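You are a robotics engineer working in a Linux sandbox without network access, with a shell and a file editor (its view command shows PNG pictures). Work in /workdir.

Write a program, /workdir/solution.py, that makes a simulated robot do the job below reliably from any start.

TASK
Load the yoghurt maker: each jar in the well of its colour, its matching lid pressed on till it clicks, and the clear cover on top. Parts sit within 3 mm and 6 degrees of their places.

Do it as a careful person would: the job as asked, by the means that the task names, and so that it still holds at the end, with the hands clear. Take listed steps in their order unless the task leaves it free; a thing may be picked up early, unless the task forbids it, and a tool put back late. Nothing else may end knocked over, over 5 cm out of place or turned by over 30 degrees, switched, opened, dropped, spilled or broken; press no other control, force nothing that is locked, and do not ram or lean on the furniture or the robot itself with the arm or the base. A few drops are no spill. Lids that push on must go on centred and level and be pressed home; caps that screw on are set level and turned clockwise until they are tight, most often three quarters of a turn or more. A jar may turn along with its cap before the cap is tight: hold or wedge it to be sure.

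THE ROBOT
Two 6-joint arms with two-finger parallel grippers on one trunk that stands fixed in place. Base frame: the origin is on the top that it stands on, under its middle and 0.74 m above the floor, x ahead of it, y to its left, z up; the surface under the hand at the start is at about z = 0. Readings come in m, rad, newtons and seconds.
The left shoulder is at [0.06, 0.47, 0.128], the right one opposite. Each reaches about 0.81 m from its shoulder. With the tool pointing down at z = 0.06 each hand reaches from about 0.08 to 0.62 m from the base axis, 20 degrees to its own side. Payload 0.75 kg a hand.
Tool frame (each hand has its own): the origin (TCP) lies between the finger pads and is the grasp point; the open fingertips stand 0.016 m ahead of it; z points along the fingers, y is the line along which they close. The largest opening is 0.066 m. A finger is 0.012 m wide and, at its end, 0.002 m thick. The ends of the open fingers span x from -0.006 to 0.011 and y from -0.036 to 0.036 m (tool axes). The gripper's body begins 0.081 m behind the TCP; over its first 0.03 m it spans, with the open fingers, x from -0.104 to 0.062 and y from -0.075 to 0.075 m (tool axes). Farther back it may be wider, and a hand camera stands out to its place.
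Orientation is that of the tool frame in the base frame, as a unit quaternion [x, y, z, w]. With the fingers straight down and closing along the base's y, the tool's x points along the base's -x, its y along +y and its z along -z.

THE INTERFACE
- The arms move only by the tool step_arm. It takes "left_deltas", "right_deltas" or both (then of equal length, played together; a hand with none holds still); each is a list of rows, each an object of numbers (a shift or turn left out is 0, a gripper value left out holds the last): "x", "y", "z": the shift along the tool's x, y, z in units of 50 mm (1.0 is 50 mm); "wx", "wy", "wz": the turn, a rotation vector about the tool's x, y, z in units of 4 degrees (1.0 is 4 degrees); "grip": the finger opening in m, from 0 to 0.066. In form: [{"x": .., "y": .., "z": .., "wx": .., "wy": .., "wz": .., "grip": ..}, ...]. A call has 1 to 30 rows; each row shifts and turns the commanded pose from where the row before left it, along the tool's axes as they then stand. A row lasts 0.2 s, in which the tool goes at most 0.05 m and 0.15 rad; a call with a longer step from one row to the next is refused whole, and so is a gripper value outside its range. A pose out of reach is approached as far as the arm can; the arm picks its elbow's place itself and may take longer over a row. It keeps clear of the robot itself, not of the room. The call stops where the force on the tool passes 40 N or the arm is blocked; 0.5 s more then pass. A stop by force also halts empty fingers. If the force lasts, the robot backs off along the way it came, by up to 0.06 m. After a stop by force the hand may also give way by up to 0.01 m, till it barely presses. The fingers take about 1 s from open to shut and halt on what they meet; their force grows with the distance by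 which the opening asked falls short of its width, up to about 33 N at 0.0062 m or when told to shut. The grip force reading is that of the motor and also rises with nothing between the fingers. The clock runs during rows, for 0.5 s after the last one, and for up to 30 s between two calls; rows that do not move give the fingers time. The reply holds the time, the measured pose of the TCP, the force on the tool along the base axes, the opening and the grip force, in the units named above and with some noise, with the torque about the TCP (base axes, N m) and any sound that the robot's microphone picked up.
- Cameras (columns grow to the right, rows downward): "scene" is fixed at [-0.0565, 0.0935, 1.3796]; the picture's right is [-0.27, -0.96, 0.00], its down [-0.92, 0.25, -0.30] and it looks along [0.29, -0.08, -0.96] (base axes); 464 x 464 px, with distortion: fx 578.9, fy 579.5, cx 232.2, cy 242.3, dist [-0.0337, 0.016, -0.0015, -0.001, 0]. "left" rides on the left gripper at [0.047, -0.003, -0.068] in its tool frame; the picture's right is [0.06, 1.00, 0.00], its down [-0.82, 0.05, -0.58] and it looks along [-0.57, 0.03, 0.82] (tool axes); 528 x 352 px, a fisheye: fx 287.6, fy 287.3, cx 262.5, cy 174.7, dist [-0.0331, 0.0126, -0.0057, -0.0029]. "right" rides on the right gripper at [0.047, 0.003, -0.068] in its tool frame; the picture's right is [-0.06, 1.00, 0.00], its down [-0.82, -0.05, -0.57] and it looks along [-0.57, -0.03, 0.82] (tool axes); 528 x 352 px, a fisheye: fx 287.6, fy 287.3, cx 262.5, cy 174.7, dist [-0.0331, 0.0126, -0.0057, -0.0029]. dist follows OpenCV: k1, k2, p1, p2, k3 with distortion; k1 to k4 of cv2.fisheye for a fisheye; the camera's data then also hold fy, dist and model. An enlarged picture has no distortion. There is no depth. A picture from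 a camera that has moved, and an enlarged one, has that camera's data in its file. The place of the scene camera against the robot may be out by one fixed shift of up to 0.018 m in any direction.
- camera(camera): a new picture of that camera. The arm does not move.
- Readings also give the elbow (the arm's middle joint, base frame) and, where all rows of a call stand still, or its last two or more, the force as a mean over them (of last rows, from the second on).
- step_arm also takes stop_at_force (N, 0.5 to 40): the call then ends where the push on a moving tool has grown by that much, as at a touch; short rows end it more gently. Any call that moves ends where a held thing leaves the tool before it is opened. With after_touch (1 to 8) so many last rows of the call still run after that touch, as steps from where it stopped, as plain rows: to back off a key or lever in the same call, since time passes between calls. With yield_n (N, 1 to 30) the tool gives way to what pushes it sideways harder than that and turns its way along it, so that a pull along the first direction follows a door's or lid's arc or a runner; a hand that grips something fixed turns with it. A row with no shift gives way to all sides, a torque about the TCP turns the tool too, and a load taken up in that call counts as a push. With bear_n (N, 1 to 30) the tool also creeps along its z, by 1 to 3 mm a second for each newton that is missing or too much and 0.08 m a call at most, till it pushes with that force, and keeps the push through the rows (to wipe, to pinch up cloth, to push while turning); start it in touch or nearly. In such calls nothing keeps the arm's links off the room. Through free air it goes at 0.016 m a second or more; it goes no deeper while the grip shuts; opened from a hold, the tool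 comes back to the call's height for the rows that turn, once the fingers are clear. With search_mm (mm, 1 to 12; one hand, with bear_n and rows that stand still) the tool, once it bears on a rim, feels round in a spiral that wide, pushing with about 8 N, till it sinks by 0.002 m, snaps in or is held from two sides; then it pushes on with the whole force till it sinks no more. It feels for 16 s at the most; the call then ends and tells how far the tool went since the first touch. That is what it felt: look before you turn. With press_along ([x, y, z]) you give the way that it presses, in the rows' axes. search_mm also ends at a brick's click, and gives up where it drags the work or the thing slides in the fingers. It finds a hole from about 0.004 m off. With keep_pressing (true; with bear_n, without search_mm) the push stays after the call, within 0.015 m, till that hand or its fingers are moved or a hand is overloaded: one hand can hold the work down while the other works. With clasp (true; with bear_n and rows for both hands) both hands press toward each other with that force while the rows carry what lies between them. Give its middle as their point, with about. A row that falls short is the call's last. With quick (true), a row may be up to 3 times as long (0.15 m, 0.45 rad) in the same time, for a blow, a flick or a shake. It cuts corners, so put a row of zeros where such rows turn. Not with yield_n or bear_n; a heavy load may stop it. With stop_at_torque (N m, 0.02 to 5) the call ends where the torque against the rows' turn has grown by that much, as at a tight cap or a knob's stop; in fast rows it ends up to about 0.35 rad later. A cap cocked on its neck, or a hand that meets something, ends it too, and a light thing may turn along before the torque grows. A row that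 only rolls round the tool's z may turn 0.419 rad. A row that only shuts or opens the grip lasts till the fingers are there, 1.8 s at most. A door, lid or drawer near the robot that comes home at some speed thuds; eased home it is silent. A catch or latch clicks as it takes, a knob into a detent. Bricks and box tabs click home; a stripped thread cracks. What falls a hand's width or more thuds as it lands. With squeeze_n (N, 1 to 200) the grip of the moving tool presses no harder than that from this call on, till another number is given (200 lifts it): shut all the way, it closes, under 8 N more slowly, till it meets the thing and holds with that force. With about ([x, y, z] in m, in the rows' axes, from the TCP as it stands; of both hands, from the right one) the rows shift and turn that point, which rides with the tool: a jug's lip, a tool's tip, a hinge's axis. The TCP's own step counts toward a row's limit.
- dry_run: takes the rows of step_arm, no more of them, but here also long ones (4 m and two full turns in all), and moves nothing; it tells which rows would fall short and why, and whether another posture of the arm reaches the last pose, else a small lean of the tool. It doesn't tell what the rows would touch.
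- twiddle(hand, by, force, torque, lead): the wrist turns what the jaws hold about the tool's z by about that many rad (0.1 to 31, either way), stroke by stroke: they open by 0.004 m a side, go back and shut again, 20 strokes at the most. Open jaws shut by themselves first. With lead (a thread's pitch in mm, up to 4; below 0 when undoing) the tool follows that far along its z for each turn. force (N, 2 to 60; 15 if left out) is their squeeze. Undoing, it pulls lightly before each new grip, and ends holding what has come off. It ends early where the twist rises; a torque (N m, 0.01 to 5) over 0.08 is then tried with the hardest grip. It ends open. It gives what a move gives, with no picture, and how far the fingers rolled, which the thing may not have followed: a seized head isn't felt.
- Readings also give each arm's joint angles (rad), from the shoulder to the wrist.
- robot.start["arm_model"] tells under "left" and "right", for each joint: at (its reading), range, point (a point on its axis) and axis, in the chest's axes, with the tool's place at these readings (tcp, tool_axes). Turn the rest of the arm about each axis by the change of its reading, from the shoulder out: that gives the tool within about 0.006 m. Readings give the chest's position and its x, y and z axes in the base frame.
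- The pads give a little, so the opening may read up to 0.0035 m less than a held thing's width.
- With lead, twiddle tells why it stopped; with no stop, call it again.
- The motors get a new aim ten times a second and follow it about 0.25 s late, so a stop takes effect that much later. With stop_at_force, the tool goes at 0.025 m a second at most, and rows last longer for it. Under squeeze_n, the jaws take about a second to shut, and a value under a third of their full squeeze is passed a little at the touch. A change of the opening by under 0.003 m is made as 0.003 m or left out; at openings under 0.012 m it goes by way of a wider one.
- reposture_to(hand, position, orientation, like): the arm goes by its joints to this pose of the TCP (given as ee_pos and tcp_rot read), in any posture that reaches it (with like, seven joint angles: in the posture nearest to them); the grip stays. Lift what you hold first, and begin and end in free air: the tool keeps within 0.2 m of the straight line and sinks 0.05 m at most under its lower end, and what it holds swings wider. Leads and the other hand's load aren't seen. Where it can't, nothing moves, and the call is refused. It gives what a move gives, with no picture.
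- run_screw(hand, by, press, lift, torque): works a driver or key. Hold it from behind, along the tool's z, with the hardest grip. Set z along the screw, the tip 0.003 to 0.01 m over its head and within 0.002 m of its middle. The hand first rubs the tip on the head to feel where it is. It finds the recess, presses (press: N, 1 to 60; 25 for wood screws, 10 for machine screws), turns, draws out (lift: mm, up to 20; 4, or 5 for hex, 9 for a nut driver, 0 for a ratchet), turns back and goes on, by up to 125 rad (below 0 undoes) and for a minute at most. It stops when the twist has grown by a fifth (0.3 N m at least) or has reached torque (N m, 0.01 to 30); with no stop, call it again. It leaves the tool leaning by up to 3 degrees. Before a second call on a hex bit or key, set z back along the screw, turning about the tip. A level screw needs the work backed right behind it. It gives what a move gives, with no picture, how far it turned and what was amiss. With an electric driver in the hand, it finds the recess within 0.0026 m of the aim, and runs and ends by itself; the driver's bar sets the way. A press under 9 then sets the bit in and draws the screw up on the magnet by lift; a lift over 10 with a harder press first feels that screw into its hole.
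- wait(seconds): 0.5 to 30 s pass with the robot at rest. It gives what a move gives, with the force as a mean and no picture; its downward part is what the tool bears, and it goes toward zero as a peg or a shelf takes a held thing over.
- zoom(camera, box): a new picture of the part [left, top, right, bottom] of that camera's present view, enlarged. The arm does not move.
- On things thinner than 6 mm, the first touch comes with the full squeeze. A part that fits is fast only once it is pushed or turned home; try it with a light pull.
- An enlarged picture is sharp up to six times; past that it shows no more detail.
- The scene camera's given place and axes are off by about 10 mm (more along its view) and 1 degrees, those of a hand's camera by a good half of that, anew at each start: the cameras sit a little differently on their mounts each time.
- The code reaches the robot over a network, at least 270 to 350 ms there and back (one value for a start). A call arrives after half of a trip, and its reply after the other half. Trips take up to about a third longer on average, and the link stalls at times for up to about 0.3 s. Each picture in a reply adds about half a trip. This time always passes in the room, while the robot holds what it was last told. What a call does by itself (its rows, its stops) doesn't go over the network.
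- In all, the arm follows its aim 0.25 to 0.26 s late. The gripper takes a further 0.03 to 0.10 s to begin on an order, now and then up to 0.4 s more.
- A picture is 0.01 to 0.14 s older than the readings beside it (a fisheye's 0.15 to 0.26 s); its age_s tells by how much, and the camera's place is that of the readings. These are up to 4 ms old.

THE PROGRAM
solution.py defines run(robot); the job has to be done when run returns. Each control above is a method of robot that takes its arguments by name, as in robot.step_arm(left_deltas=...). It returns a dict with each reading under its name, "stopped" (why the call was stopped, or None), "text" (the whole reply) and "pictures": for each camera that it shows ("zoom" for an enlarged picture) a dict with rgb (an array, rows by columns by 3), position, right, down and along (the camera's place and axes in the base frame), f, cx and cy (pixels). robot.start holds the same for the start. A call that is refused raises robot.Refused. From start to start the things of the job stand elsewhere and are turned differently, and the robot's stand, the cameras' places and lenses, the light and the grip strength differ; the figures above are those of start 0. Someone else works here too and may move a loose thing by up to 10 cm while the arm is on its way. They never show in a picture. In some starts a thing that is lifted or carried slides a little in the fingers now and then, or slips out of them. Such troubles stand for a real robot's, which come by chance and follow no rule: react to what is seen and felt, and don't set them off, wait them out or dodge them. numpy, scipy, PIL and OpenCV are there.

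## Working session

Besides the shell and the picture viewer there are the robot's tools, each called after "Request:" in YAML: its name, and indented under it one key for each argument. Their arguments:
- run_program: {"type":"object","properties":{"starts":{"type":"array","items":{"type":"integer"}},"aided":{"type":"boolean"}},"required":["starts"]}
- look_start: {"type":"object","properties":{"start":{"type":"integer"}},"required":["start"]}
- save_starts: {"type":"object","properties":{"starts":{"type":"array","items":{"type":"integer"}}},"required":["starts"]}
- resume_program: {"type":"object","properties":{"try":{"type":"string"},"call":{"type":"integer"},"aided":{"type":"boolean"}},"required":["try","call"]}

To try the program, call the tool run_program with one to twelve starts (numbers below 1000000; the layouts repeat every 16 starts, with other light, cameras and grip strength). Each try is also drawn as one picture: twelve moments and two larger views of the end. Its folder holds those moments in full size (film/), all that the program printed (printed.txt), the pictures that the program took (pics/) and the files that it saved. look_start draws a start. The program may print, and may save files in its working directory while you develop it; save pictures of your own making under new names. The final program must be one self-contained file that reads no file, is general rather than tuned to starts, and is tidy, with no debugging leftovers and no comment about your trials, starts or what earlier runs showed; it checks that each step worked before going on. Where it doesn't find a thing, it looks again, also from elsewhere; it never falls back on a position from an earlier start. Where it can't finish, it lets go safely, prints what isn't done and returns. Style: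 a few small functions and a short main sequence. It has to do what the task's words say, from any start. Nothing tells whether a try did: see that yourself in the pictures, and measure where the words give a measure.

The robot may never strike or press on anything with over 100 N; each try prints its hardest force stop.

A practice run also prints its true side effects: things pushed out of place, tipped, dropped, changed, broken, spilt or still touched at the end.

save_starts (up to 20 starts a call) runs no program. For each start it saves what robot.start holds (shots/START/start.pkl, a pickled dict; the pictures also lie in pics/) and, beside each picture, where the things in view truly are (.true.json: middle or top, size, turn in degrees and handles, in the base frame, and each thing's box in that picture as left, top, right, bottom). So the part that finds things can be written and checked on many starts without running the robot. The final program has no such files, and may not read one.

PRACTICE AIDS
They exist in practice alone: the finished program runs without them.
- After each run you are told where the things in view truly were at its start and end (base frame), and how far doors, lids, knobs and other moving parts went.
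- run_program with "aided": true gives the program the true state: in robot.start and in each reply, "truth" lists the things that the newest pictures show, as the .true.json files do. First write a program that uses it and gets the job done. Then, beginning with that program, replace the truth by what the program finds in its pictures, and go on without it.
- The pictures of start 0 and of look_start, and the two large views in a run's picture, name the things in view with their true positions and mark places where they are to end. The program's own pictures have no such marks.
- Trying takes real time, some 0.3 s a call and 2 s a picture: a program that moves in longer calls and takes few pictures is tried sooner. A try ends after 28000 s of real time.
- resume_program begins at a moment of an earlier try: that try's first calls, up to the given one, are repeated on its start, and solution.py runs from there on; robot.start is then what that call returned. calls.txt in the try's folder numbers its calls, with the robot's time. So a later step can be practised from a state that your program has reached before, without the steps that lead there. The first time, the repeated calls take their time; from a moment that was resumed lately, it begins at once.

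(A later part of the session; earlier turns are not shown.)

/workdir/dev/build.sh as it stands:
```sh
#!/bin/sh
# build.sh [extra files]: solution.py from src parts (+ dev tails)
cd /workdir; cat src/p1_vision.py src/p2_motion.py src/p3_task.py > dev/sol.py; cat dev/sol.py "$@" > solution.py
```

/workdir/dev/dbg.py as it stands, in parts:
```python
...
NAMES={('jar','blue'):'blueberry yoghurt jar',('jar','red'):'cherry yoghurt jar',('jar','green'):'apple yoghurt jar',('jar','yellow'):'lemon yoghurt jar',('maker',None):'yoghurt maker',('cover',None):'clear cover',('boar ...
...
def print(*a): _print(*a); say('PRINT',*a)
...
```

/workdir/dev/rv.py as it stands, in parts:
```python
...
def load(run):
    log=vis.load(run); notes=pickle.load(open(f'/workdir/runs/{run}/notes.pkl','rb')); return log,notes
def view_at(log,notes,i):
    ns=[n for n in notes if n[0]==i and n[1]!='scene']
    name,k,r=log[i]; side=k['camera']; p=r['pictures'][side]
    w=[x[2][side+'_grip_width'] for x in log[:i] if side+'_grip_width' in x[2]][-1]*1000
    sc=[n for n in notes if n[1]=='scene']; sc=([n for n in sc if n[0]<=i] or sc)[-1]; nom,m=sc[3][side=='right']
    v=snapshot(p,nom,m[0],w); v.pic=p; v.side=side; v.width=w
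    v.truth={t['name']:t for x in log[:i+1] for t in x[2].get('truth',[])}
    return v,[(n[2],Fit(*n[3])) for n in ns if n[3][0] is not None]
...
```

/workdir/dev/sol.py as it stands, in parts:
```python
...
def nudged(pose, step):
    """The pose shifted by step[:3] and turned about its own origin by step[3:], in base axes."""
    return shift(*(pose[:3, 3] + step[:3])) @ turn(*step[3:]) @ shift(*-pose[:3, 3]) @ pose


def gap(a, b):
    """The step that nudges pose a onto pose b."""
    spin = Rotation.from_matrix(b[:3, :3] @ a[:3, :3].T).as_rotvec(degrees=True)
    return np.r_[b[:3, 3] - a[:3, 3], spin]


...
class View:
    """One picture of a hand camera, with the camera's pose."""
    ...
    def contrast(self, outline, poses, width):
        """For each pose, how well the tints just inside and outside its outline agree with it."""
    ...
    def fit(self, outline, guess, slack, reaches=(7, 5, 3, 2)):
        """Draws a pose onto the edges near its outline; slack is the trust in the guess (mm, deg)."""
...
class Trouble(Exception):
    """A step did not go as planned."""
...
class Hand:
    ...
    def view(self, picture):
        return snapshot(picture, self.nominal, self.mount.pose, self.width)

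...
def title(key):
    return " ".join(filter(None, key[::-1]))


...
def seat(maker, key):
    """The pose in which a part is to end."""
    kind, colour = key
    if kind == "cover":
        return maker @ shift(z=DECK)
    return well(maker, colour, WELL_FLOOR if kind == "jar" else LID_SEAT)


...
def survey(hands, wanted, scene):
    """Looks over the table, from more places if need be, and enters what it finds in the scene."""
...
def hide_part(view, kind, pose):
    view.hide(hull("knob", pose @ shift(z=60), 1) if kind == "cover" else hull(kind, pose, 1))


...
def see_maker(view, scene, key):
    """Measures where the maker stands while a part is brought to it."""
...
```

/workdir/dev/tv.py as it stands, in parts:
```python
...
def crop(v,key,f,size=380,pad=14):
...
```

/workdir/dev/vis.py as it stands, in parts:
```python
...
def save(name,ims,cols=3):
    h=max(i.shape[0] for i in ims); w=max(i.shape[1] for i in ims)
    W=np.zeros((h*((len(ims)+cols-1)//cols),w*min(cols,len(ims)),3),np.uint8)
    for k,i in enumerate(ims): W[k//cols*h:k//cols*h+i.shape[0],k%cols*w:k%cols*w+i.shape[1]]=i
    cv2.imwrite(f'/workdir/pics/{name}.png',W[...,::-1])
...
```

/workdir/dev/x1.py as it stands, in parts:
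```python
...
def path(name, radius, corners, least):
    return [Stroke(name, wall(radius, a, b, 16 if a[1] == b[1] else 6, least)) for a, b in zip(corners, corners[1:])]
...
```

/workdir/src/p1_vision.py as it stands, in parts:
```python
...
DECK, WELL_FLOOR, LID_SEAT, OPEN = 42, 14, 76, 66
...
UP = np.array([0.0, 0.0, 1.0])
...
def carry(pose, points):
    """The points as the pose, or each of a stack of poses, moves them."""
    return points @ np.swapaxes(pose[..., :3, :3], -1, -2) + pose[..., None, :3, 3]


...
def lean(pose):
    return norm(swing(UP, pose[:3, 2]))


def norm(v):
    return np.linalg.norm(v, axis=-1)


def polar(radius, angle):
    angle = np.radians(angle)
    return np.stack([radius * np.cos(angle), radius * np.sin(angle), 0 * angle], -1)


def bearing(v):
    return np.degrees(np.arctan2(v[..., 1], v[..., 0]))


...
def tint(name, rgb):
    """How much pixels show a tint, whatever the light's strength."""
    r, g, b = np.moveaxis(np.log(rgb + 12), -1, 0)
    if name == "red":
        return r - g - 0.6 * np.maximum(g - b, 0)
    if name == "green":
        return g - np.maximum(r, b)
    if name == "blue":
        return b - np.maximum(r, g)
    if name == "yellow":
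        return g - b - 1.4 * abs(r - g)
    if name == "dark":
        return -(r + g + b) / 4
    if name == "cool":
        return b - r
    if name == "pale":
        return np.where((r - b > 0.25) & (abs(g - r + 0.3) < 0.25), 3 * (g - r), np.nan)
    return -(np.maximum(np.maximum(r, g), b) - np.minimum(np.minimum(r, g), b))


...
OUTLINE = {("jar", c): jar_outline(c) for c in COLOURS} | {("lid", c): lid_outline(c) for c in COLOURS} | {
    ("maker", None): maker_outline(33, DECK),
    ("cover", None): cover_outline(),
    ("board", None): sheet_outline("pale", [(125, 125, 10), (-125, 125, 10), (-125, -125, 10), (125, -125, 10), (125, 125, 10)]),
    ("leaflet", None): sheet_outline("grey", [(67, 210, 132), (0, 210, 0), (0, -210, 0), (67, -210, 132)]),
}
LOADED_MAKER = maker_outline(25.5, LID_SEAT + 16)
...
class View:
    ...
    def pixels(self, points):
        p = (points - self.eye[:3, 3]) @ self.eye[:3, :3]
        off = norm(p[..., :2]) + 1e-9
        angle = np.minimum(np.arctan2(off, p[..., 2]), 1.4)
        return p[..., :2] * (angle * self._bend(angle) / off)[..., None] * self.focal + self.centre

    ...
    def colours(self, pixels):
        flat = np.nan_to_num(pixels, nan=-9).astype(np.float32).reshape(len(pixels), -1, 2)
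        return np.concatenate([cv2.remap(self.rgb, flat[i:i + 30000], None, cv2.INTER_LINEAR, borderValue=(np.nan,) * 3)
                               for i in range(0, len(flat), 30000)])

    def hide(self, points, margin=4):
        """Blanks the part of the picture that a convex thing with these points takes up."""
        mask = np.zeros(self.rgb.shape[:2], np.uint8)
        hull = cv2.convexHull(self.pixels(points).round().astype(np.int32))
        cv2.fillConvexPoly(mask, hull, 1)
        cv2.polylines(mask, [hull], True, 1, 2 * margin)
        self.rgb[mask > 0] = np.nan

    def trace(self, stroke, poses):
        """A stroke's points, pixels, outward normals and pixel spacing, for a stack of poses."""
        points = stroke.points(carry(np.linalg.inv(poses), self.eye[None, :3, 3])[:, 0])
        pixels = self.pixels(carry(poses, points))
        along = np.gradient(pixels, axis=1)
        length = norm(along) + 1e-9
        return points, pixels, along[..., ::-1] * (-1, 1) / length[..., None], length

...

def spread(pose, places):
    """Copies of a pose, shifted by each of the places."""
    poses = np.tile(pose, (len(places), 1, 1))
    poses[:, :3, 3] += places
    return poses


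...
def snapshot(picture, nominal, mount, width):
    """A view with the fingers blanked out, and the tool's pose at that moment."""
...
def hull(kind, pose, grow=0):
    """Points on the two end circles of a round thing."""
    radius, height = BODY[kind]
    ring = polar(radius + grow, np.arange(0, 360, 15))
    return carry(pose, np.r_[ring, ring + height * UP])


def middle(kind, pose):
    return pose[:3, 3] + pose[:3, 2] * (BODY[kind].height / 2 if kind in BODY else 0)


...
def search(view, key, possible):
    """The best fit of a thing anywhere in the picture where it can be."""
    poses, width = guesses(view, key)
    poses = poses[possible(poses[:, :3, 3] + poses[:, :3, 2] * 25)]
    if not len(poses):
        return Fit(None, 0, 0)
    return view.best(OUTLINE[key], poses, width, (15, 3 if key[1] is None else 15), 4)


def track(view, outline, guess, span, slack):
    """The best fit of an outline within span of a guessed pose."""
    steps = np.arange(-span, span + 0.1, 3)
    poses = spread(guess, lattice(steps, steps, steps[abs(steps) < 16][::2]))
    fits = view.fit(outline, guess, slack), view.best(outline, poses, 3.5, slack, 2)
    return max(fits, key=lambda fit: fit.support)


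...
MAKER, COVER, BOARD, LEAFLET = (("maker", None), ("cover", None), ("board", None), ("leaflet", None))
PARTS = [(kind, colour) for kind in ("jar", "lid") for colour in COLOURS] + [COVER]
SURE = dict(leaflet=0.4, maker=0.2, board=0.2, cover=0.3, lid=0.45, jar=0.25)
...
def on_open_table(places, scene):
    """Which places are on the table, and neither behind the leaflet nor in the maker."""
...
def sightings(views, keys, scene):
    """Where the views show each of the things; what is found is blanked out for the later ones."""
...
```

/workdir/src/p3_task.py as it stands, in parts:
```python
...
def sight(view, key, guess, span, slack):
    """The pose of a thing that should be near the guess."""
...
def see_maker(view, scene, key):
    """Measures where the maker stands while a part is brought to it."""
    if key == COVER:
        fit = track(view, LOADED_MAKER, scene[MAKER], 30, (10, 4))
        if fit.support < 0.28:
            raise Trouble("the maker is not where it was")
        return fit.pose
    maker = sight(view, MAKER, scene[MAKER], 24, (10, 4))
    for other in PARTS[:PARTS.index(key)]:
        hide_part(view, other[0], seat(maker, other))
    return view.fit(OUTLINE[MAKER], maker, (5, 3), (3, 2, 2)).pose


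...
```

View /workdir/pics/rv.png

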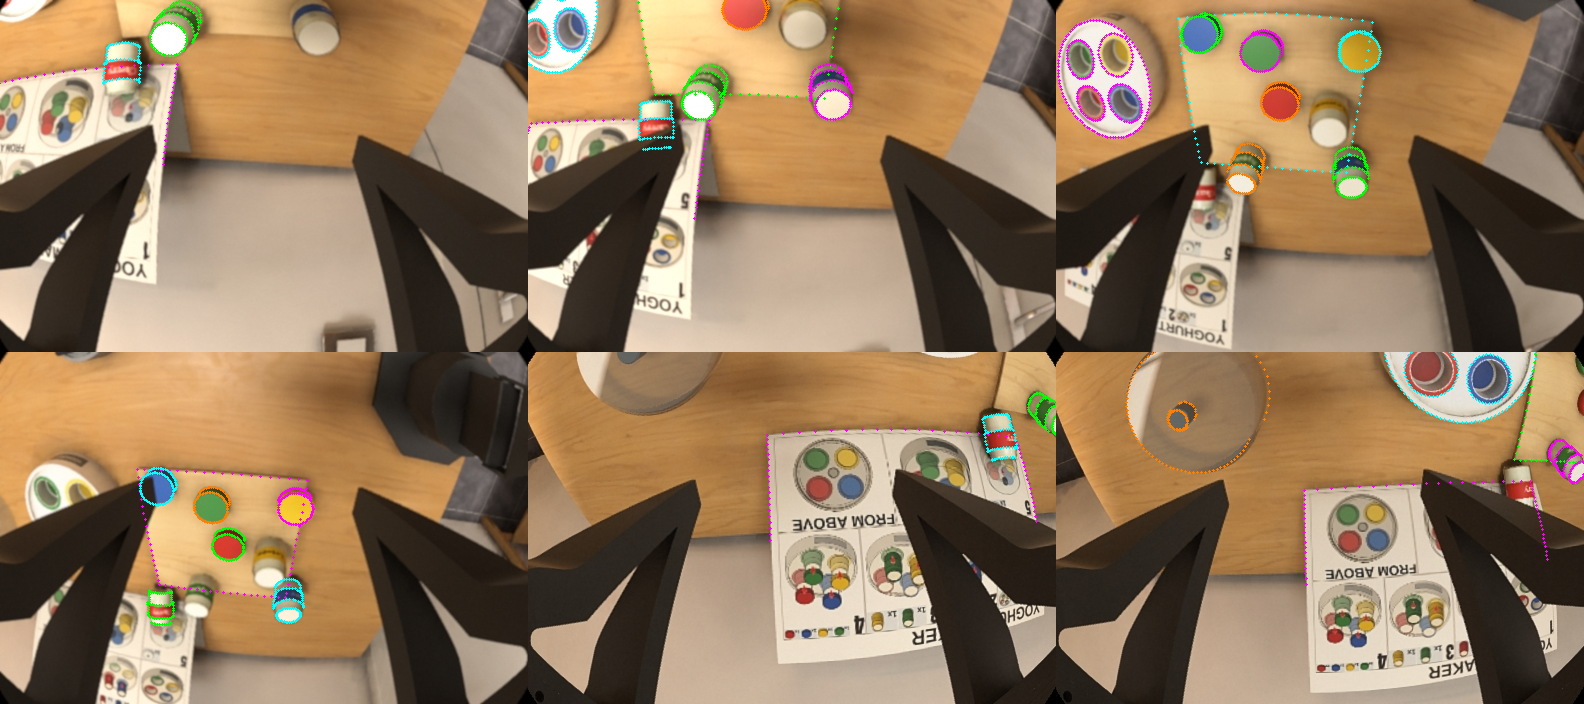

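```bash
cd /workdir && cat dev/mksurvey.py; cat > dev/t33.py <<'E'
"""colour stats per camera per start"""
import sys; sys.path.insert(0,'/workdir/dev')
from rv import *
from multiprocessing import Pool
S=pickle.load(open('/workdir/dev/survey.pkl','rb'))
def unpack(p,cam):
    p=dict(p); p['rgb']=cv2.imdecode(p['rgb'],1); v=snapshot(p,*cam); v.pic=p; return v
def lr(c): c=np.log(c+1); return np.array([c[0]-c[1],c[2]-c[1],c[1]])
def job(j):
    s=S[j]; V=[unpack(*x) for x in s['pics']]; out={}
    for k in PARTS[:8]+[MAKER]:
        C=1000*np.array(s['T'][NAMES[k]]['centre'])
        for v in V:
            f=search(v,k,lambda p:norm(p-C)<50); side='L' if v.eye[1,3]>0 else 'R'
            if f.support<.5: continue
            e=carry(np.linalg.inv(f.pose),v.eye[None,:3,3])[0]
            P=polar(15,np.arange(0,360,30))+(DECK if k==MAKER else 16)*UP if k[0]!='jar' else np.concatenate([polar(25,bearing(e)+np.arange(-50,51,10))+z*UP for z in (32,50)])
            if k[0]=='jar' and norm(e[:2])<.4*norm(e): continue
            c=v.colours(v.pixels(carry(f.pose,P))[None])[0]
            if np.isfinite(c).all(1).sum()>5: out.setdefault((side,k),[]).append(np.nanmedian(c,0))
    return {k:np.median(v,0) for k,v in out.items()}
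if __name__=='__main__':
    R=Pool(2).map(job,range(len(S))); pickle.dump(R,open('/workdir/dev/colours.pkl','wb'))
E
```

```text
import sys; sys.path.insert(0,'/workdir/dev')
from rv import *
S=[]
for run in sorted(os.path.basename(r) for a in sys.argv[1:] for r in glob.glob(f'/workdir/runs/{a}*')):
    log=vis.load(run); C=calib(log); n=6 if run<'010' else 8; pics=[]; T={t['name']:t for t in log[0][2].get('truth',[])}
    for p,r,k in vis.pics(log):
        if k.get('camera') in C and p.get('model')=='fisheye' and len(pics)<n:
            T.update({t['name']:t for t in r.get('truth',[])}); q=dict(p); q['rgb']=cv2.imencode('.png',p['rgb'])[1]; pics.append((q,(*C[k['camera']],66)))
    S.append(dict(run=run,pics=pics,T=T))
pickle.dump(S,open('/workdir/dev/survey.pkl','wb')); print(len(S))
```

```bash
cd /workdir && python dev/mksurvey.py 009 013 014 016 && time python dev/t33.py && cat > dev/t34.py <<'E'
from t33 import *
R=pickle.load(open('/workdir/dev/colours.pkl','rb'))
for s,r in zip(S,R):
    for side in 'LR':
        if (side,MAKER) in r and side=='L':
            print(s['run'][4:].ljust(8),side,'deck',r[side,MAKER].round().astype(int),' '.join('%s%s(%3d,%4d)'%(k[0][0],k[1][0],*(100*lr(r[side,k])[:2])) for k in PARTS[2:4]+PARTS[6:8] if (side,k) in r))
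E
cd dev; python t34.py
```

```text
36
start17  L deck [243 239 234] jg(-33, -67) jy( 24,-105) lg(-55, -59) ly( 18, -90)
start18  L deck [254 253 240] jg(-31, -74) jy( 26, -99) lg(-50, -50) ly( 24,-173)
start21  L deck [218 226 228] jg(-41, -55) jy( 16,-107) lg(-64, -45) ly( 12,-140)
start25  L deck [235 238 237] jg(-33, -67) jy( 24,-125) lg(-60, -62) ly( 13,-110)
start28  L deck [202 204 195] jg(-51, -65) jy( 15,-171) lg(-56, -49) ly( 17,-164)
start29  L deck [255 254 254] jg(-35, -57) jy( 21,-105) lg(-48, -38) ly( 12,-134)
start30  L deck [255 254 241] jg(-32, -77) jy( 27,-125) lg(-53, -55) ly( 20,-181)
start43  L deck [216 218 213] jg(-34, -66) jy( 24,-108) lg(-70, -62) ly( 15,-134)
start46  L deck [211 207 197] jy( 28,-113) lg(-55, -57) ly( 20,-179)
start47  L deck [255 255 250] jg(-32, -68) jy( 25,-115) lg(-64, -68) ly( 18,-142)
start49  L deck [214 215 208] jg(-41, -71) jy( 22,-106) lg(-64, -56) ly( 14, -90)
start51  L deck [243 250 254] jg(-39, -59) jy( 20,-108) lg(-69, -52) ly( 12,-141)
start1   L deck [235 247 250] jg(-43, -58) jy( 12,-102) lg(-66, -54) ly(  8, -86)
start21  L deck [236 243 244] jg(-37, -54) jy( 17,-109) lg(-69, -49) ly( 11,-141)
start6   L deck [255 255 255] jg(-27, -47) jy( 14, -87) lg(-63, -56) ly( 14,-145)
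start7   L deck [247 250 247] jg(-45, -68) jy( 22,-116) lg(-67, -57) ly( 15,-167)
start10  L deck [220 226 227] jg(-31, -59) jy( 21,-130) lg(-61, -48) ly( 10, -74)
start11  L deck [255 254 254] jg(-31, -84) jy( 26,-140) lg(-62, -73) ly( 19,-129)
start12  L deck [255 254 255] jg(-25, -56) jy( 18,-143) lg(-51, -53) ly( 18,-180)
start13  L deck [255 255 255] jg(-30, -51) jy( 20,-111) lg(-52, -39) ly( 10,-133)
start3   L deck [255 253 236] jg(-32, -87) jy( 28,-129) lg(-47, -56) ly( 22,-145)
start4   L deck [253 255 254] jg(-36, -68) jy( 21,-132) lg(-68, -61) ly( 15,-148)
start8   L deck [213 204 190] jg(-25, -77) jy( 29,-113) lg(-49, -52) ly( 22,-138)
start9   L deck [255 255 255] jg(-39, -66) jy( 25,-130) lg(-65, -58) ly( 15,-124)
start64  L deck [234 218 200] jg(-22, -65) jy( 29,-131) lg(-51, -60) ly( 24,-146)
start65  L deck [245 241 240] jg(-32, -57) jy( 23, -97) lg(-60, -54) ly( 16, -86)
start69  L deck [245 239 232] jy( 31,-115) lg(-51, -61) ly( 21,-148)
start70  L deck [255 254 251] jg(-30, -78) jy( 25,-136) lg(-59, -65) ly( 18,-167)
start71  L deck [225 223 214] jg(-39, -78) jy( 26,-143) lg(-64, -66) ly( 17,-176)
start74  L deck [232 225 209] jy( 28,-136) lg(-53, -63) ly( 18, -90)
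start75  L deck [232 235 229] jg(-39, -73) jy( 27,-126) lg(-61, -56) ly( 17,-120)
start76  L deck [255 255 253] jg(-33, -60) jy( 19,-146) lg(-55, -50) ly( 21,-177)
start77  L deck [222 223 215] jg(-27, -54) jy( 24,-107) lg(-57, -54) ly( 17,-158)
start78  L deck [251 255 255] jg(-36, -53) jy( 17,-111) lg(-62, -43) ly( 13,-149)
start79  L deck [216 208 198] jg(-32, -67) jy( 27,-118) lg(-54, -56) ly( 24,-130)
real	0m54.485s
user	1m35.608s
sys	0m0.888s
```

```bash
cd /workdir && cat > dev/b3.py <<'E'
"""survey true/false margins per part: X='code' python dev/b3.py [colours]"""
import sys; sys.path.insert(0,'/workdir/dev')
from rv import *
import sol
from multiprocessing import Pool
exec(os.environ.get('X',''),sol.__dict__); globals().update({k:v for k,v in sol.__dict__.items() if k[0]!='_'})
S=pickle.load(open('/workdir/dev/survey.pkl','rb'))
K=[k for k in PARTS[4:8]+PARTS[:4] if k[1][0] in (sys.argv[1] if sys.argv[1:] else 'brgy')]
def unpack(p,cam):
    p=dict(p); p['rgb']=cv2.imdecode(p['rgb'],1); v=snapshot(p,*cam); v.pic=p; return v
def job(j):
    s=S[j]; V=[unpack(*x) for x in s['pics']]; out=[]; F=sightings(V,[LEAFLET,MAKER],{}); sc={x.key:x.pose for x in sorted(F,key=lambda x:x.quality)}
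    for k in K:
        C=1000*np.array(s['T'][NAMES[k]]['centre'])
        t=[search(v,k,lambda p:norm(p-C)<55) for v in V]
        f=[search(v,k,lambda p:(norm(p-C)>70)&on_open_table(p,sc)) for v in V]
        out.append((max(x.quality for x in t),max([x.quality for x in f if x.pose is not None and norm(middle(k[0],x.pose)-C)>55]+[0])))
        if k[0]=='lid':
            for v,x in zip(V,t):
                if x.quality>.7*SURE['lid']: v.hide(hull('lid',x.pose),1)
    return out
if __name__=='__main__':
    R=100*np.array(Pool(2).map(job,range(len(S))))
    for i,k in enumerate(K): print(title(k).ljust(11),'true',np.sort(R[:,i,0])[:4].round(),'med %d'%np.median(R[:,i,0]),'false',np.sort(R[:,i,1])[-4:].round(),[S[j]['run'][4:] for j in np.argsort(-R[:,i,1]/(R[:,i,0]+.1))[:2]],'worst ratio %.2f'%(R[:,i,1]/(R[:,i,0]+.1)).max())
E
time python dev/b3.py
python - <<'E'
p=open('/workdir/src/p1_vision.py').read()
p=p.replace("        return g - np.maximum(r, b)\n","        return g - np.maximum(r - 0.1, b + 0.1)\n")
p=p.replace("        return g - b - 1.4 * abs(r - g)\n","        return g - b - np.maximum(1.4 * (r - g), 5 * (g - r) + 0.3)\n")
open('/workdir/src/p1_vision.py','w').write(p)
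E
dev/build.sh dev/dbg.py; python dev/b3.py gy
```

```text
blue lid    true [65. 65. 65. 68.] med 77 false [52. 53. 59. 60.] ['start17', 'start49'] worst ratio 0.93
red lid     true [69. 73. 75. 75.] med 79 false [56. 59. 62. 66.] ['start65', 'start17'] worst ratio 0.91
green lid   true [67. 68. 72. 72.] med 76 false [40. 40. 42. 68.] ['start49', 'start65'] worst ratio 0.82
yellow lid  true [62. 65. 66. 68.] med 85 false [35. 35. 37. 50.] ['start4', 'start70'] worst ratio 0.62
blue jar    true [28. 29. 30. 31.] med 46 false [32. 33. 38. 45.] ['start29', 'start79'] worst ratio 0.80
red jar     true [29. 30. 31. 31.] med 39 false [11. 12. 16. 27.] ['start66', 'start9'] worst ratio 0.72
green jar   true [21. 27. 29. 30.] med 38 false [18. 19. 20. 23.] ['start4', 'start49'] worst ratio 0.54
yellow jar  true [32. 33. 33. 33.] med 39 false [36. 40. 40. 42.] ['start69', 'start18'] worst ratio 1.09
green lid   true [58. 60. 61. 61.] med 72 false [38. 39. 39. 59.] ['start49', 'start66'] worst ratio 0.80
yellow lid  true [62. 65. 66. 68.] med 84 false [28. 35. 36. 50.] ['start4', 'start70'] worst ratio 0.62
green jar   true [31. 33. 36. 38.] med 44 false [16. 17. 20. 22.] ['start4', 'start49'] worst ratio 0.52
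yellow jar  true [33. 33. 33. 33.] med 38 false [15. 16. 20. 21.] ['start49', 'start21'] worst ratio 0.43
real	2m31.057s
user	4m20.635s
sys	0m3.975s
```

```bash
cd /workdir && cat > dev/t35.py <<'E'
import sys; A=sys.argv[1:]; sys.argv=sys.argv[:1]
from b3 import *
ims=[]
for a in A:
    n,kind,c=a.split(','); k=(kind,c); s=[s for s in S if s['run'].endswith('start'+n)][0]
    V=[unpack(*x) for x in s['pics']]; F=sightings(V,[LEAFLET,MAKER]+PARTS[4:8]*(kind=='jar'),{}); sc={x.key:x.pose for x in sorted(F,key=lambda x:x.quality)}; C=1000*np.array(s['T'][NAMES[k]]['centre'])
    f=[search(v,k,lambda p:(norm(p-C)>70)&on_open_table(p,sc)) for v in V]; i=np.argmax([x.quality for x in f]); print(a,i,f[i][1:],middle(kind,f[i].pose),lean(f[i].pose)); ims.append(crop(V[i],k,f[i],300))
vis.save('x',ims,4)
E
cd dev; python t35.py 17,lid,blue 49,lid,blue 65,lid,red 17,lid,red 49,lid,green 4,lid,yellow 29,jar,blue 79,jar,blue
```

```text
17,lid,blue 3 (np.float64(0.8874065009184566), np.float64(0.6004916134414912)) [248.1 179.9  10.4] 9.364458217570611
49,lid,blue 3 (np.float64(0.7032590410982491), np.float64(0.5902765851146807)) [247.  178.3  12.2] 8.179062189249438
65,lid,red 5 (np.float64(0.7712598814706919), np.float64(0.6223480528323542)) [387.8 158.3  13.7] 14.076680935768179
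17,lid,red 1 (np.float64(0.8144007826483789), np.float64(0.6638326386348307)) [386.  157.6   8.1] 11.260627340446876
49,lid,green 3 (np.float64(0.8340504938415336), np.float64(0.5864576323221776)) [335.  241.1  13.5] 12.17837301386641
4,lid,yellow 6 (np.float64(0.8633889453053105), np.float64(0.5004930426328787)) [315.6 220.   22.5] 14.924543487472542
29,jar,blue 4 (np.float64(0.6948050607209255), np.float64(0.4495826896834485)) [572.3 358.4   6.2] 78.81102164128701
79,jar,blue 7 (np.float64(0.8280198196002665), np.float64(0.26195860175866653)) [236.6 132.4  47.8] 48.761208618047434
```

View /workdir/pics/x.png

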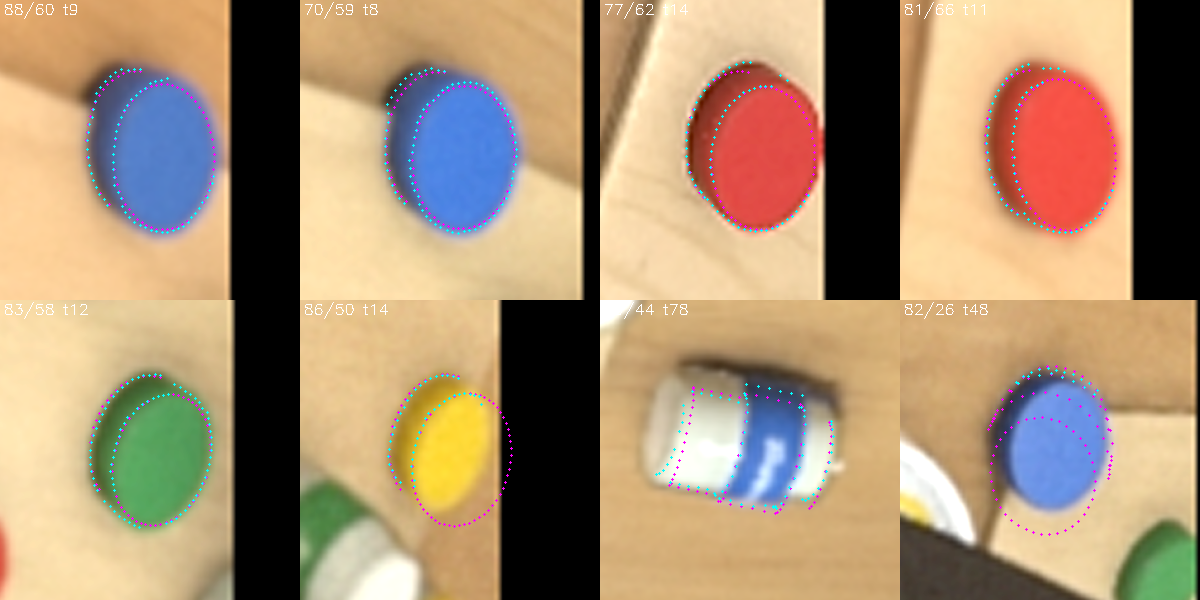

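```bash
cd /workdir && cat > dev/b4.py <<'E'
"""maker tracking from poor priors: X='code' python dev/b4.py"""
import sys; sys.path.insert(0,'/workdir/dev')
from rv import *
import sol
from multiprocessing import Pool
if not os.path.exists('/workdir/dev/first.pkl'):
    B=[]
    for run in sorted(os.path.basename(r) for a in ('015','016') for r in glob.glob(f'/workdir/runs/{a}*')):
        log,notes=load(run); last=None; prior=None
        for n in notes:
            if n[1]=='scene': prior=n[2][MAKER]; sc=n; last=None
            if n[1]=='maker': prior,before=n[3][0],prior
            if n[1]!='over' or n[2]==last: continue
            last=n[2]; v,fits=view_at(log,notes,n[0]); pic=dict(v.pic); pic['rgb']=cv2.imencode('.png',pic['rgb'])[1]; nom,mt=sc[3][v.side=='right']
            B.append(dict(run=run,i=n[0],key=n[2],pic=pic,cam=(nom,mt[0],v.width),M=prior,prior=before,held=n[3][0]))
    pickle.dump(B,open('/workdir/dev/first.pkl','wb'))
B=pickle.load(open('/workdir/dev/first.pkl','rb'))
exec(os.environ.get('X',''),sol.__dict__); globals().update({k:v for k,v in sol.__dict__.items() if k[0]!='_'})
def unpack(p,cam):
    p=dict(p); p['rgb']=cv2.imdecode(p['rgb'],1); v=snapshot(p,*cam); v.pic=p; return v
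def job(j):
    b=B[j]; rng=np.random.default_rng(j); out=[]
    for _ in range(2):
        v=unpack(b['pic'],b['cam']); hide_part(v,b['key'][0],b['held']); g=nudged(b['M'],rng.normal(size=6)*(13,13,7,2.5,2.5,2.5))
        try: e=gap(b['M'],see_maker(v,{MAKER:g},b['key'])); out.append(int(norm(e[:3])>4 or norm(e[3:])>3))
        except Trouble: out.append(2)
    return out
if __name__=='__main__':
    G=np.array([gap(b['prior'],b['M']) for b in B]); print('real prior sd',G.std(0),'max',abs(G).max(0))
    R=np.array(Pool(2).map(job,range(len(B)))); K=np.array([b['key'][0] for b in B])
    for k in ('jar','lid','cover'): print(k,'ok/wrong/trouble',np.bincount(R[K==k].ravel(),minlength=3),end='; ')
    print()
E
time python dev/b4.py
cat > dev/x3.py <<'E'
def best(self, outline, poses, width, slack, count=1):
    fits, score = [], self.contrast(outline, poses, width)
    marks = carry(poses, np.array([(30, 0, 0), (0, 0, 60)]))
    for _ in range(count+EXTRA*(count>1)):
        i = score.argmax()
        fits.append(self.fit(outline, poses[i], slack))
        score[norm(marks - marks[i]).max(1) < APART] = 0
    return max(fits, key=lambda fit: fit.quality)
View.best=best; EXTRA=2; APART=10
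E
time X="exec(open('dev/x3.py').read())" python dev/b4.py
```

```text
real prior sd [7.1 6.5 4.9 1.4 2.  1.9] max [28.3 22.9 17.8  4.5  7.2  5.8]
jar ok/wrong/trouble [119   0   1]; lid ok/wrong/trouble [113   1   6]; cover ok/wrong/trouble [28  2  0]; 
real prior sd [7.1 6.5 4.9 1.4 2.  1.9] max [28.3 22.9 17.8  4.5  7.2  5.8]
jar ok/wrong/trouble [119   0   1]; lid ok/wrong/trouble [116   1   3]; cover ok/wrong/trouble [29  1  0]; 
real	0m32.061s
user	0m56.105s
sys	0m1.650s

real	0m30.911s
user	0m57.638s
sys	0m2.609s
```

```bash
cd /workdir && cat >> dev/x3.py <<'E'
def see_maker(view, scene, key):
    outline = LOADED_MAKER if key == COVER else OUTLINE[MAKER]
    fit = track(view, outline, scene[MAKER], SPAN, (10, 4))
    if fit.support < (0.4 if key == COVER else 0.6):
        fit = max([fit]+[track(view, outline, g, SP2, (10, 4)) for g in ALT(scene[MAKER],fit.pose)], key=lambda fit: fit.support)
    if fit.support < (0.28 if key == COVER else 0.5): raise Trouble('x')
    if key==COVER: return fit.pose
    for other in PARTS[:PARTS.index(key)]:
        hide_part(view, other[0], seat(fit.pose, other))
    return view.fit(OUTLINE[MAKER], fit.pose, (5, 3), (3, 2, 2)).pose
E
for v in "SPAN=36;SP2=24;ALT=lambda m,f:[]" "SPAN=27;SP2=24;ALT=lambda m,f:[f]" "SPAN=27;SP2=39;ALT=lambda m,f:[m@turn(z=6),m@turn(z=-6)]"; do echo $v; X="exec(open('dev/x3.py').read());$v" python dev/b4.py | tail -1; done
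```

```text
SPAN=36;SP2=24;ALT=lambda m,f:[]
jar ok/wrong/trouble [120   0   0]; lid ok/wrong/trouble [119   0   1]; cover ok/wrong/trouble [29  1  0]; 
SPAN=27;SP2=24;ALT=lambda m,f:[f]
jar ok/wrong/trouble [120   0   0]; lid ok/wrong/trouble [119   0   1]; cover ok/wrong/trouble [29  1  0]; 
SPAN=27;SP2=39;ALT=lambda m,f:[m@turn(z=6),m@turn(z=-6)]
jar ok/wrong/trouble [120   0   0]; lid ok/wrong/trouble [120   0   0]; cover ok/wrong/trouble [29  1  0]; 
```

```bash
cd /workdir && python - <<'E'
p=open('src/p1_vision.py').read()
old=p[p.index("    def best(self"):p.index("def spread(")]
new='''    def best(self, outline, poses, width, slack):
        """The best of the fits that start from the few most likely of many poses."""
        fits, score = [], self.contrast(outline, poses, width)
        marks = carry(poses, np.array([(30, 0, 0), (0, 0, 60)]))
        for _ in range(4):
            likely = score.argmax()
            fits.append(self.fit(outline, poses[likely], slack))
            score[norm(marks - marks[likely]).max(1) < 8] = 0
        return max(fits, key=lambda fit: fit.quality)


'''
p=p.replace(old,new)
p=p.replace("(15, 3 if key[1] is None else 15), 4)","(15, 3 if key[1] is None else 15))").replace("view.best(outline, poses, 3.5, slack, 2)","view.best(outline, poses, 3.5, slack)")
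open('src/p1_vision.py','w').write(p)
p=open('src/p3_task.py').read()
p=p.replace("track(view, LOADED_MAKER, scene[MAKER], 30,","track(view, LOADED_MAKER, scene[MAKER], 36,").replace("sight(view, MAKER, scene[MAKER], 24,","sight(view, MAKER, scene[MAKER], 36,")
open('src/p3_task.py','w').write(p)
E
dev/build.sh dev/dbg.py; python dev/b4.py | tail -1; python dev/b3.py; python dev/bs.py; for k in jar lid; do X="hold_fit=lambda v,key,hold:track(v,OUTLINE[key],v.tool@shift(2,0,3)@hold,9,(4,6))" python dev/bh.py $k | grep '>='; done
```

```text
jar ok/wrong/trouble [120   0   0]; lid ok/wrong/trouble [119   0   1]; cover ok/wrong/trouble [29  1  0]; 
blue lid    true [65. 65. 66. 68.] med 77 false [52. 53. 60. 60.] ['start17', 'start49'] worst ratio 0.93
red lid     true [71. 74. 74. 75.] med 79 false [56. 59. 62. 68.] ['start65', 'start17'] worst ratio 0.88
green lid   true [60. 60. 60. 61.] med 72 false [37. 38. 39. 59.] ['start49', 'start65'] worst ratio 0.80
yellow lid  true [65. 66. 68. 70.] med 85 false [32. 33. 35. 50.] ['start4', 'start9'] worst ratio 0.62
blue jar    true [28. 29. 30. 31.] med 46 false [32. 33. 38. 45.] ['start29', 'start79'] worst ratio 0.81
red jar     true [27. 31. 31. 31.] med 39 false [12. 12. 16. 27.] ['start66', 'start9'] worst ratio 0.73
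green jar   true [31. 33. 36. 37.] med 44 false [16. 17. 20. 22.] ['start4', 'start49'] worst ratio 0.53
yellow jar  true [30. 33. 34. 35.] med 39 false [15. 16. 17. 21.] ['start21', 'start49'] worst ratio 0.39
lying 22 right q [48.5 50.6 54.7] wrong q [ 0.  37.4 39.2] ratio% [63.3 67.2 67.6 73.9] []
upright 34 right q [28.1 32.  39.5] wrong q [ 0.   2.4 23.3] ratio% [ 5.7  7.5 32.9 50.5] []
t>=10 out  95 med [-0.   0.1 -0.  -0. ] |90| [1.4 0.9 0.8 0.9] max [4.4 2.5 2.2 2.7] s [36.4 67.8 75.6] q [ 4.4 34.4]
t>=10 in   5 med [0.1 0.6 0.2 0.2] |90| [1.  1.  1.8 1.2] max [1.3 1.2 2.8 1.6] s [47.6 53.3 65.1] q [16.2 22.6]
t>=10 out  39 med [-0.5 -0.  -0.1 -0.5] |90| [1.4 0.9 0.9 1.2] max [2.1 1.  1.9 6.5] s [69.9 80.9 88.4] q [35.9 53.2]
t>=10 in   39 med [-0.3 -0.1  0.2 -0.6] |90| [1.1 0.9 1.2 1.4] max [1.3 1.4 4.3 6.1] s [63.4 78.  88.1] q [40.6 48.5]
```

```bash
cd /workdir && cat > dev/st.py <<'E'
"""per-placement stats from traces"""
import sys,glob,os,re,numpy as np
from collections import defaultdict
np.set_printoptions(precision=1,suppress=True,linewidth=200)
D=defaultdict(list); V=lambda s:np.array(s.split(),float); P=[]
for run in sorted(os.path.basename(r) for a in sys.argv[1:] if a[0]!='-' for r in glob.glob(f'/workdir/runs/{a}*')):
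    cur=None
    for l in open(f'/workdir/runs/{run}/trace.txt'):
        m=re.match(r'\[(\d+)\] PLAN (?:\w+ )?(jar|lid|cover) (\w+) tilt (-?\d+)',l)
        if m: cur=dict(run=run,i=int(m[1]),kind=m[2],side=m[3],tilt=int(m[4]),looks=[],press=[],ent=None,take=0); P.append(cur)
        if not cur: continue
        if ' track ' in l and not cur['looks']: cur['take']+=1
        m=re.search(r'off \[(.*?)\] t([\d.]+) true \[(.*?)\] t(\d+) Fz (\S+)',l)
        if m: cur['looks'].append(np.r_[V(m[1]),float(m[2]),V(m[3]),float(m[4]),float(m[5])])
        if 'entered' in l: cur['ent']=len(cur['looks'])
        m=re.search(r' press (\d+) (\w+)',l)
        if m: cur['press'].append(m[1]+m[2][0])
        m=re.search(r'SEATED .*?\[(.*?)\] t([\d.]+) true \[(.*?)\] t(\d+)',l)
        if m: cur['seated']=np.r_[V(m[1]),float(m[2]),V(m[3]),float(m[4])]
for k in ('jar','lid','cover'):
    Q=[p for p in P if p['kind']==k and p['ent']]; n=np.array([p['ent'] for p in Q])
    E=np.array([(lambda x:np.r_[x[:3]-x[4:7],x[3]-x[7]])(p['looks'][p['ent']-2]) for p in Q]); A=np.array([p['looks'][p['ent']-1] for p in Q]); S=np.array([p['seated'] for p in Q if 'seated' in p])
    print(k,len(Q),'looks',np.percentile(n,[50,90,100]),[(p['run'][4:],p['i'],p['ent']) for p in Q if p['ent']>11])
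    print('  err before entry sd',E.std(0),'max',abs(E).max(0),'| at entry: true z max %d lean max %d, est z %s'%(A[:,6].max(),A[:,7].max(),np.percentile(A[:,2],[0,50,100])))
    print('  seated est max',abs(S[:,:4]).max(0),'true max',abs(S[:,4:]).max(0))
from collections import Counter
print(Counter(' '.join(p['press']) for p in P if p['kind']=='lid' and p['ent']))
E
python dev/st.py 016
```

```text
jar 48 looks [ 5.   7.3 11. ] []
  err before entry sd [0.5 0.5 0.4 0.4] max [1.4 1.2 1.  0.8] | at entry: true z max 21 lean max 2, est z [15.5 18.4 20.9]
  seated est max [2.2 1.9 1.  2.3] true max [1.6 2.1 0.  0. ]
lid 48 looks [4.  5.3 9. ] []
  err before entry sd [0.5 0.5 0.4 0.7] max [1.3 1.8 1.  1.9] | at entry: true z max 8 lean max 8, est z [1.  1.8 8.8]
  seated est max [2.3 2.9 3.4 6. ] true max [1.6 1.6 0.  0. ]
cover 12 looks [6. 7. 7.] []
  err before entry sd [0.8 0.9 0.7 0.9] max [2.9 1.7 1.8 2.9] | at entry: true z max 3 lean max 1, est z [-0.5  1.7  3.7]
  seated est max [3.  3.2 2.2 3.1] true max [2. 2. 0. 0.]
Counter({'20T': 41, '20F 25T': 7})
```

```bash
cd /workdir && cat >> dev/st.py <<'E'
if '-v' in sys.argv:
    for p in P:
        if p['kind']=='lid' and p['ent'] and (p['looks'][p['ent']-1][7]>3 or p['looks'][p['ent']-1][6]>4 or len(p['press'])>1): print(p['run'],p['i'],p['side'],p['tilt'],p['press'],p['looks'][p['ent']-1])
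E
python dev/st.py 016 -v | tail -n +11; grep -H "HOLD" runs/016*/trace.txt | python -c "
import sys,re,numpy as np
for l in sys.stdin:
    v=np.array(re.findall(r'HOLD \[(.*)\]',l)[0].split(),float)
    if np.linalg.norm(v[:3])>2.5 or np.linalg.norm(v[3:])>3: print(l.strip().replace('/trace.txt','')[9:])
"
```

```text
016_start64 346 left 15 ['20F', '25T'] [ 1.  -1.3  2.5  3.1  0.5 -1.6  3.   4.   2.2]
016_start66 183 left 10 ['20T'] [ 0.   0.5  2.8  2.6 -0.1 -0.3  3.   4.   4. ]
016_start66 208 left 15 ['20F', '25T'] [ 0.3  0.2  3.4  7.4  0.7 -0.9  3.   7.   1.7]
016_start69 259 left 15 ['20T'] [-0.9 -0.7  8.8  1.   0.4 -1.5  8.   1.   4.8]
016_start69 365 right 10 ['20T'] [ 1.   0.6  4.9  9.   2.6  0.5  4.   8.  12. ]
016_start77 403 left 15 ['20F', '25T'] [-0.7 -1.3  1.2  0.2 -0.1 -1.5  2.   1.  -1.6]
016_start78 236 left 15 ['20F', '25T'] [-1.  -0.7  4.2  5.3 -0.9 -1.7  4.   5.   0.7]
016_start79 166 left 15 ['20F', '25T'] [-0.1 -0.2  2.2  0.4 -0.6 -0.4  2.   1.   0.7]
016_start79 198 left 10 ['20F', '25T'] [ 0.1  0.3  1.9  0.6  0.6 -0.4  2.   1.   3.1]
016_start79 262 left 10 ['20F', '25T'] [-0.  -0.5  3.1  0.2 -0.4 -0.6  3.   1.   3. ]
start64:[365]   HOLD [-0.1  0.   1.1 -0.  -3.1 -0. ]
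start65:[442]   HOLD [ 3.9  1.5 -1.1 -1.1  2.6  0. ]
start66:[118]   HOLD [ 1.  -0.2  3.1  0.2 -0.3 -0.1]
start66:[223]   HOLD [ 0.7  0.1  4.1 -0.9 -3.8  0.2]
start66:[231]   HOLD [ 1.1 -0.2 -0.3  0.1  7.9 -0.1]
start66:[315]   HOLD [ 0.3  1.5 -1.1 -8.1 -0.1 -4.8]
start66:[405]   HOLD [ 2.7 -0.7 -0.1  0.6  2.3  0. ]
start69:[385]   HOLD [ 1.1 -0.2 -0.5  1.7  8.9 -0.3]
start74:[148]   HOLD [ 0.9  0.5  3.8 -0.7  0.1  0.1]
start74:[259]   HOLD [ 1.2  0.1  1.  -1.   7.7  0.4]
start74:[329]   HOLD [-1.4  0.2  5.8  2.3  3.2 -0.4]
start74:[331]   HOLD [ 2.6 -0.2 -2.8 -2.  -3.   0.4]
start75:[183]   HOLD [-3.6  0.1  5.1  0.   0.1  0. ]
start75:[402]   HOLD [-0.9  0.1  0.2 -0.4 -5.   0.1]
start76:[33]   HOLD [ 1.8 -0.3  5.9  0.3 -0.6 -0.1]
start76:[421]   HOLD [ 1.8  2.2 -0.1 -1.8  1.5  0. ]
start77:[135]   HOLD [ 1.3 -0.5  3.7  0.5  0.4 -0.1]
start77:[185]   HOLD [ 2.4  0.4  5.2 -0.3 -0.2  0.1]
start78:[257]   HOLD [ 1.  -0.  -0.4  0.2  5.9 -0.1]
start78:[351]   HOLD [ 2.9  1.4 -0.1 -1.2  2.5  0. ]
start78:[354]   HOLD [ 3.   1.7 -0.7 -1.5  2.5  0. ]
start79:[257]   HOLD [ 0.2 -0.5 -0.8  2.7  1.6  1.5]
```

```bash
cd /workdir && t() { grep "^\[" runs/016_start$1/trace.txt | awk -F'[][]' -v a=$2 -v b=$3 '$2>=a && $2<=b' | grep -E "off|HOLD|press|enter|!|SEATED" | sed 's/step_arm stopped in//; s/the force on the tool changed by as much as was asked; the commanded pose now//'| cut -c1-110; echo; }; t 69 378 392; t 66 220 245; t 66 311 325; t 74 325 340; t 65 434 450;  t 78 345 360
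```

```text
[381]    off [ 1.3 -3.4 37.8] t1.8 true [ 2.6 -3.5 38. ] t2 Fz 0.3
[383]    off [ 0.   0.3 15. ] t1.0 true [ 0.6  0.5 15. ] t0 Fz 2.2
[385]   HOLD [ 1.1 -0.2 -0.5  1.7  8.9 -0.3]
[385]    off [1.  0.6 4.9] t9.0 true [2.6 0.5 4. ] t8 Fz 12.0
[385]  entered
[386]    !  row 10 (right hand):   snap
[386]  press 20 True F [-1.4, -2.8, -1.4]
[390]  SEATED green lid [-0.3  0.1  0.1] t1.2 true [0.6 0.5 0. ] t0

[223]   HOLD [ 0.7  0.1  4.1 -0.9 -3.8  0.2]
[223]    off [-1.4  0.4 30.6] t5.5 true [-0.3 -0.9 30. ] t5 Fz 4.6
[225]    off [ 4.1  0.6 13.7] t1.6 true [ 4.7  0.1 14. ] t0 Fz -2.9
[227]    off [-0.5 -1.4  9.8] t0.6 true [-0.3 -1.9 10. ] t1 Fz 2.1
[229]    off [ 0.1  1.3 13.7] t0.7 true [-0.3  1.1 14. ] t1 Fz 1.3
[231]   HOLD [ 1.1 -0.2 -0.3  0.1  7.9 -0.1]
[231]    off [0.3 0.2 3.4] t7.4 true [ 0.7 -0.9  3. ] t7 Fz 1.7
[231]  entered
[232]    !  row 7 (left hand):  li None
[232]  press 20 False F [-2.8, 10.8, -3.5]
[236]  SEATED red lid [ 1.  -0.6  0.4] t0.2 true [ 0.7 -0.9  1. ] t0
[240]    !  row 13 (left hand):  l snap
[240]  press 25 True F [-1.3, 4.4, 0.3]
[244]  SEATED red lid [ 0.7  1.  -0.6] t0.4 true [0.7 0.1 0. ] t0

[315]   HOLD [ 0.3  1.5 -1.1 -8.1 -0.1 -4.8]

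[329]   HOLD [-1.4  0.2  5.8  2.3  3.2 -0.4]
[329]    off [ 0.1  8.3 36.2] t2.9 true [-1.5  5.6 39. ] t2 Fz 0.7
[331]   HOLD [ 2.6 -0.2 -2.8 -2.  -3.   0.4]
[331]    off [-1.7 -3.2 38.2] t3.8 true [-0.5 -3.4 38. ] t5 Fz 0.5
[333]    off [ 0.7 -0.5 15.2] t0.7 true [ 1.5 -0.4 15. ] t0 Fz -0.1
[335]    off [0.4 0.5 1. ] t0.1 true [1.5 0.6 1. ] t1 Fz 10.5
[335]  entered
[336]    !  row 5 (right hand):  l snap
[336]  press 20 True F [-1.2, -2.6, -2.1]
[340]  SEATED green lid [-1.2 -2.1  1.8] t2.1 true [ 0.5 -0.4  0. ] t0

[435]    off [ 0.2 -1.5 16.3] t0.7 true [ 0. -3. 17.] t1 Fz 0.6
[437]    off [ 0.8  0.4 13.9] t0.1 true [ 1. -1. 14.] t0 Fz -4.5
[439]    off [0.4 0.3 1.1] t0.4 true [ 0. -1.  1.] t0 Fz 2.7
[439]  entered
[442]   HOLD [ 3.9  1.5 -1.1 -1.1  2.6  0. ]
[442]    off [ 0.4 -1.4  0.4] t2.0 true [0. 0. 0.] t0 Fz 6.4
[446]  SEATED cover [0.5 0.3 0.5] t1.2 true [0. 0. 0.] t0

[345]    off [ 0.6 -1.7 15.4] t2.5 true [-1. -3. 14.] t2 Fz 2.9
[347]    off [-0.9  1.8 14.7] t1.1 true [-4.  2. 13.] t3 Fz -3.8
[349]    off [ 0.9 -0.6 11.8] t0.1 true [-2.  0. 10.] t3 Fz -3.8
[351]   HOLD [ 2.9  1.4 -0.1 -1.2  2.5  0. ]
[351]    off [-1.5  0.9  3.7] t2.4 true [-2.  2.  2.] t1 Fz 7.0
[351]  entered
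[354]   HOLD [ 3.   1.7 -0.7 -1.5  2.5  0. ]
[354]    off [-1.8 -0.3  2.8] t2.5 true [-2.  1.  1.] t1 Fz 6.1
[358]  SEATED cover [-2.1 -1.4  0.3] t3.1 true [-2.  1.  0.] t0
```

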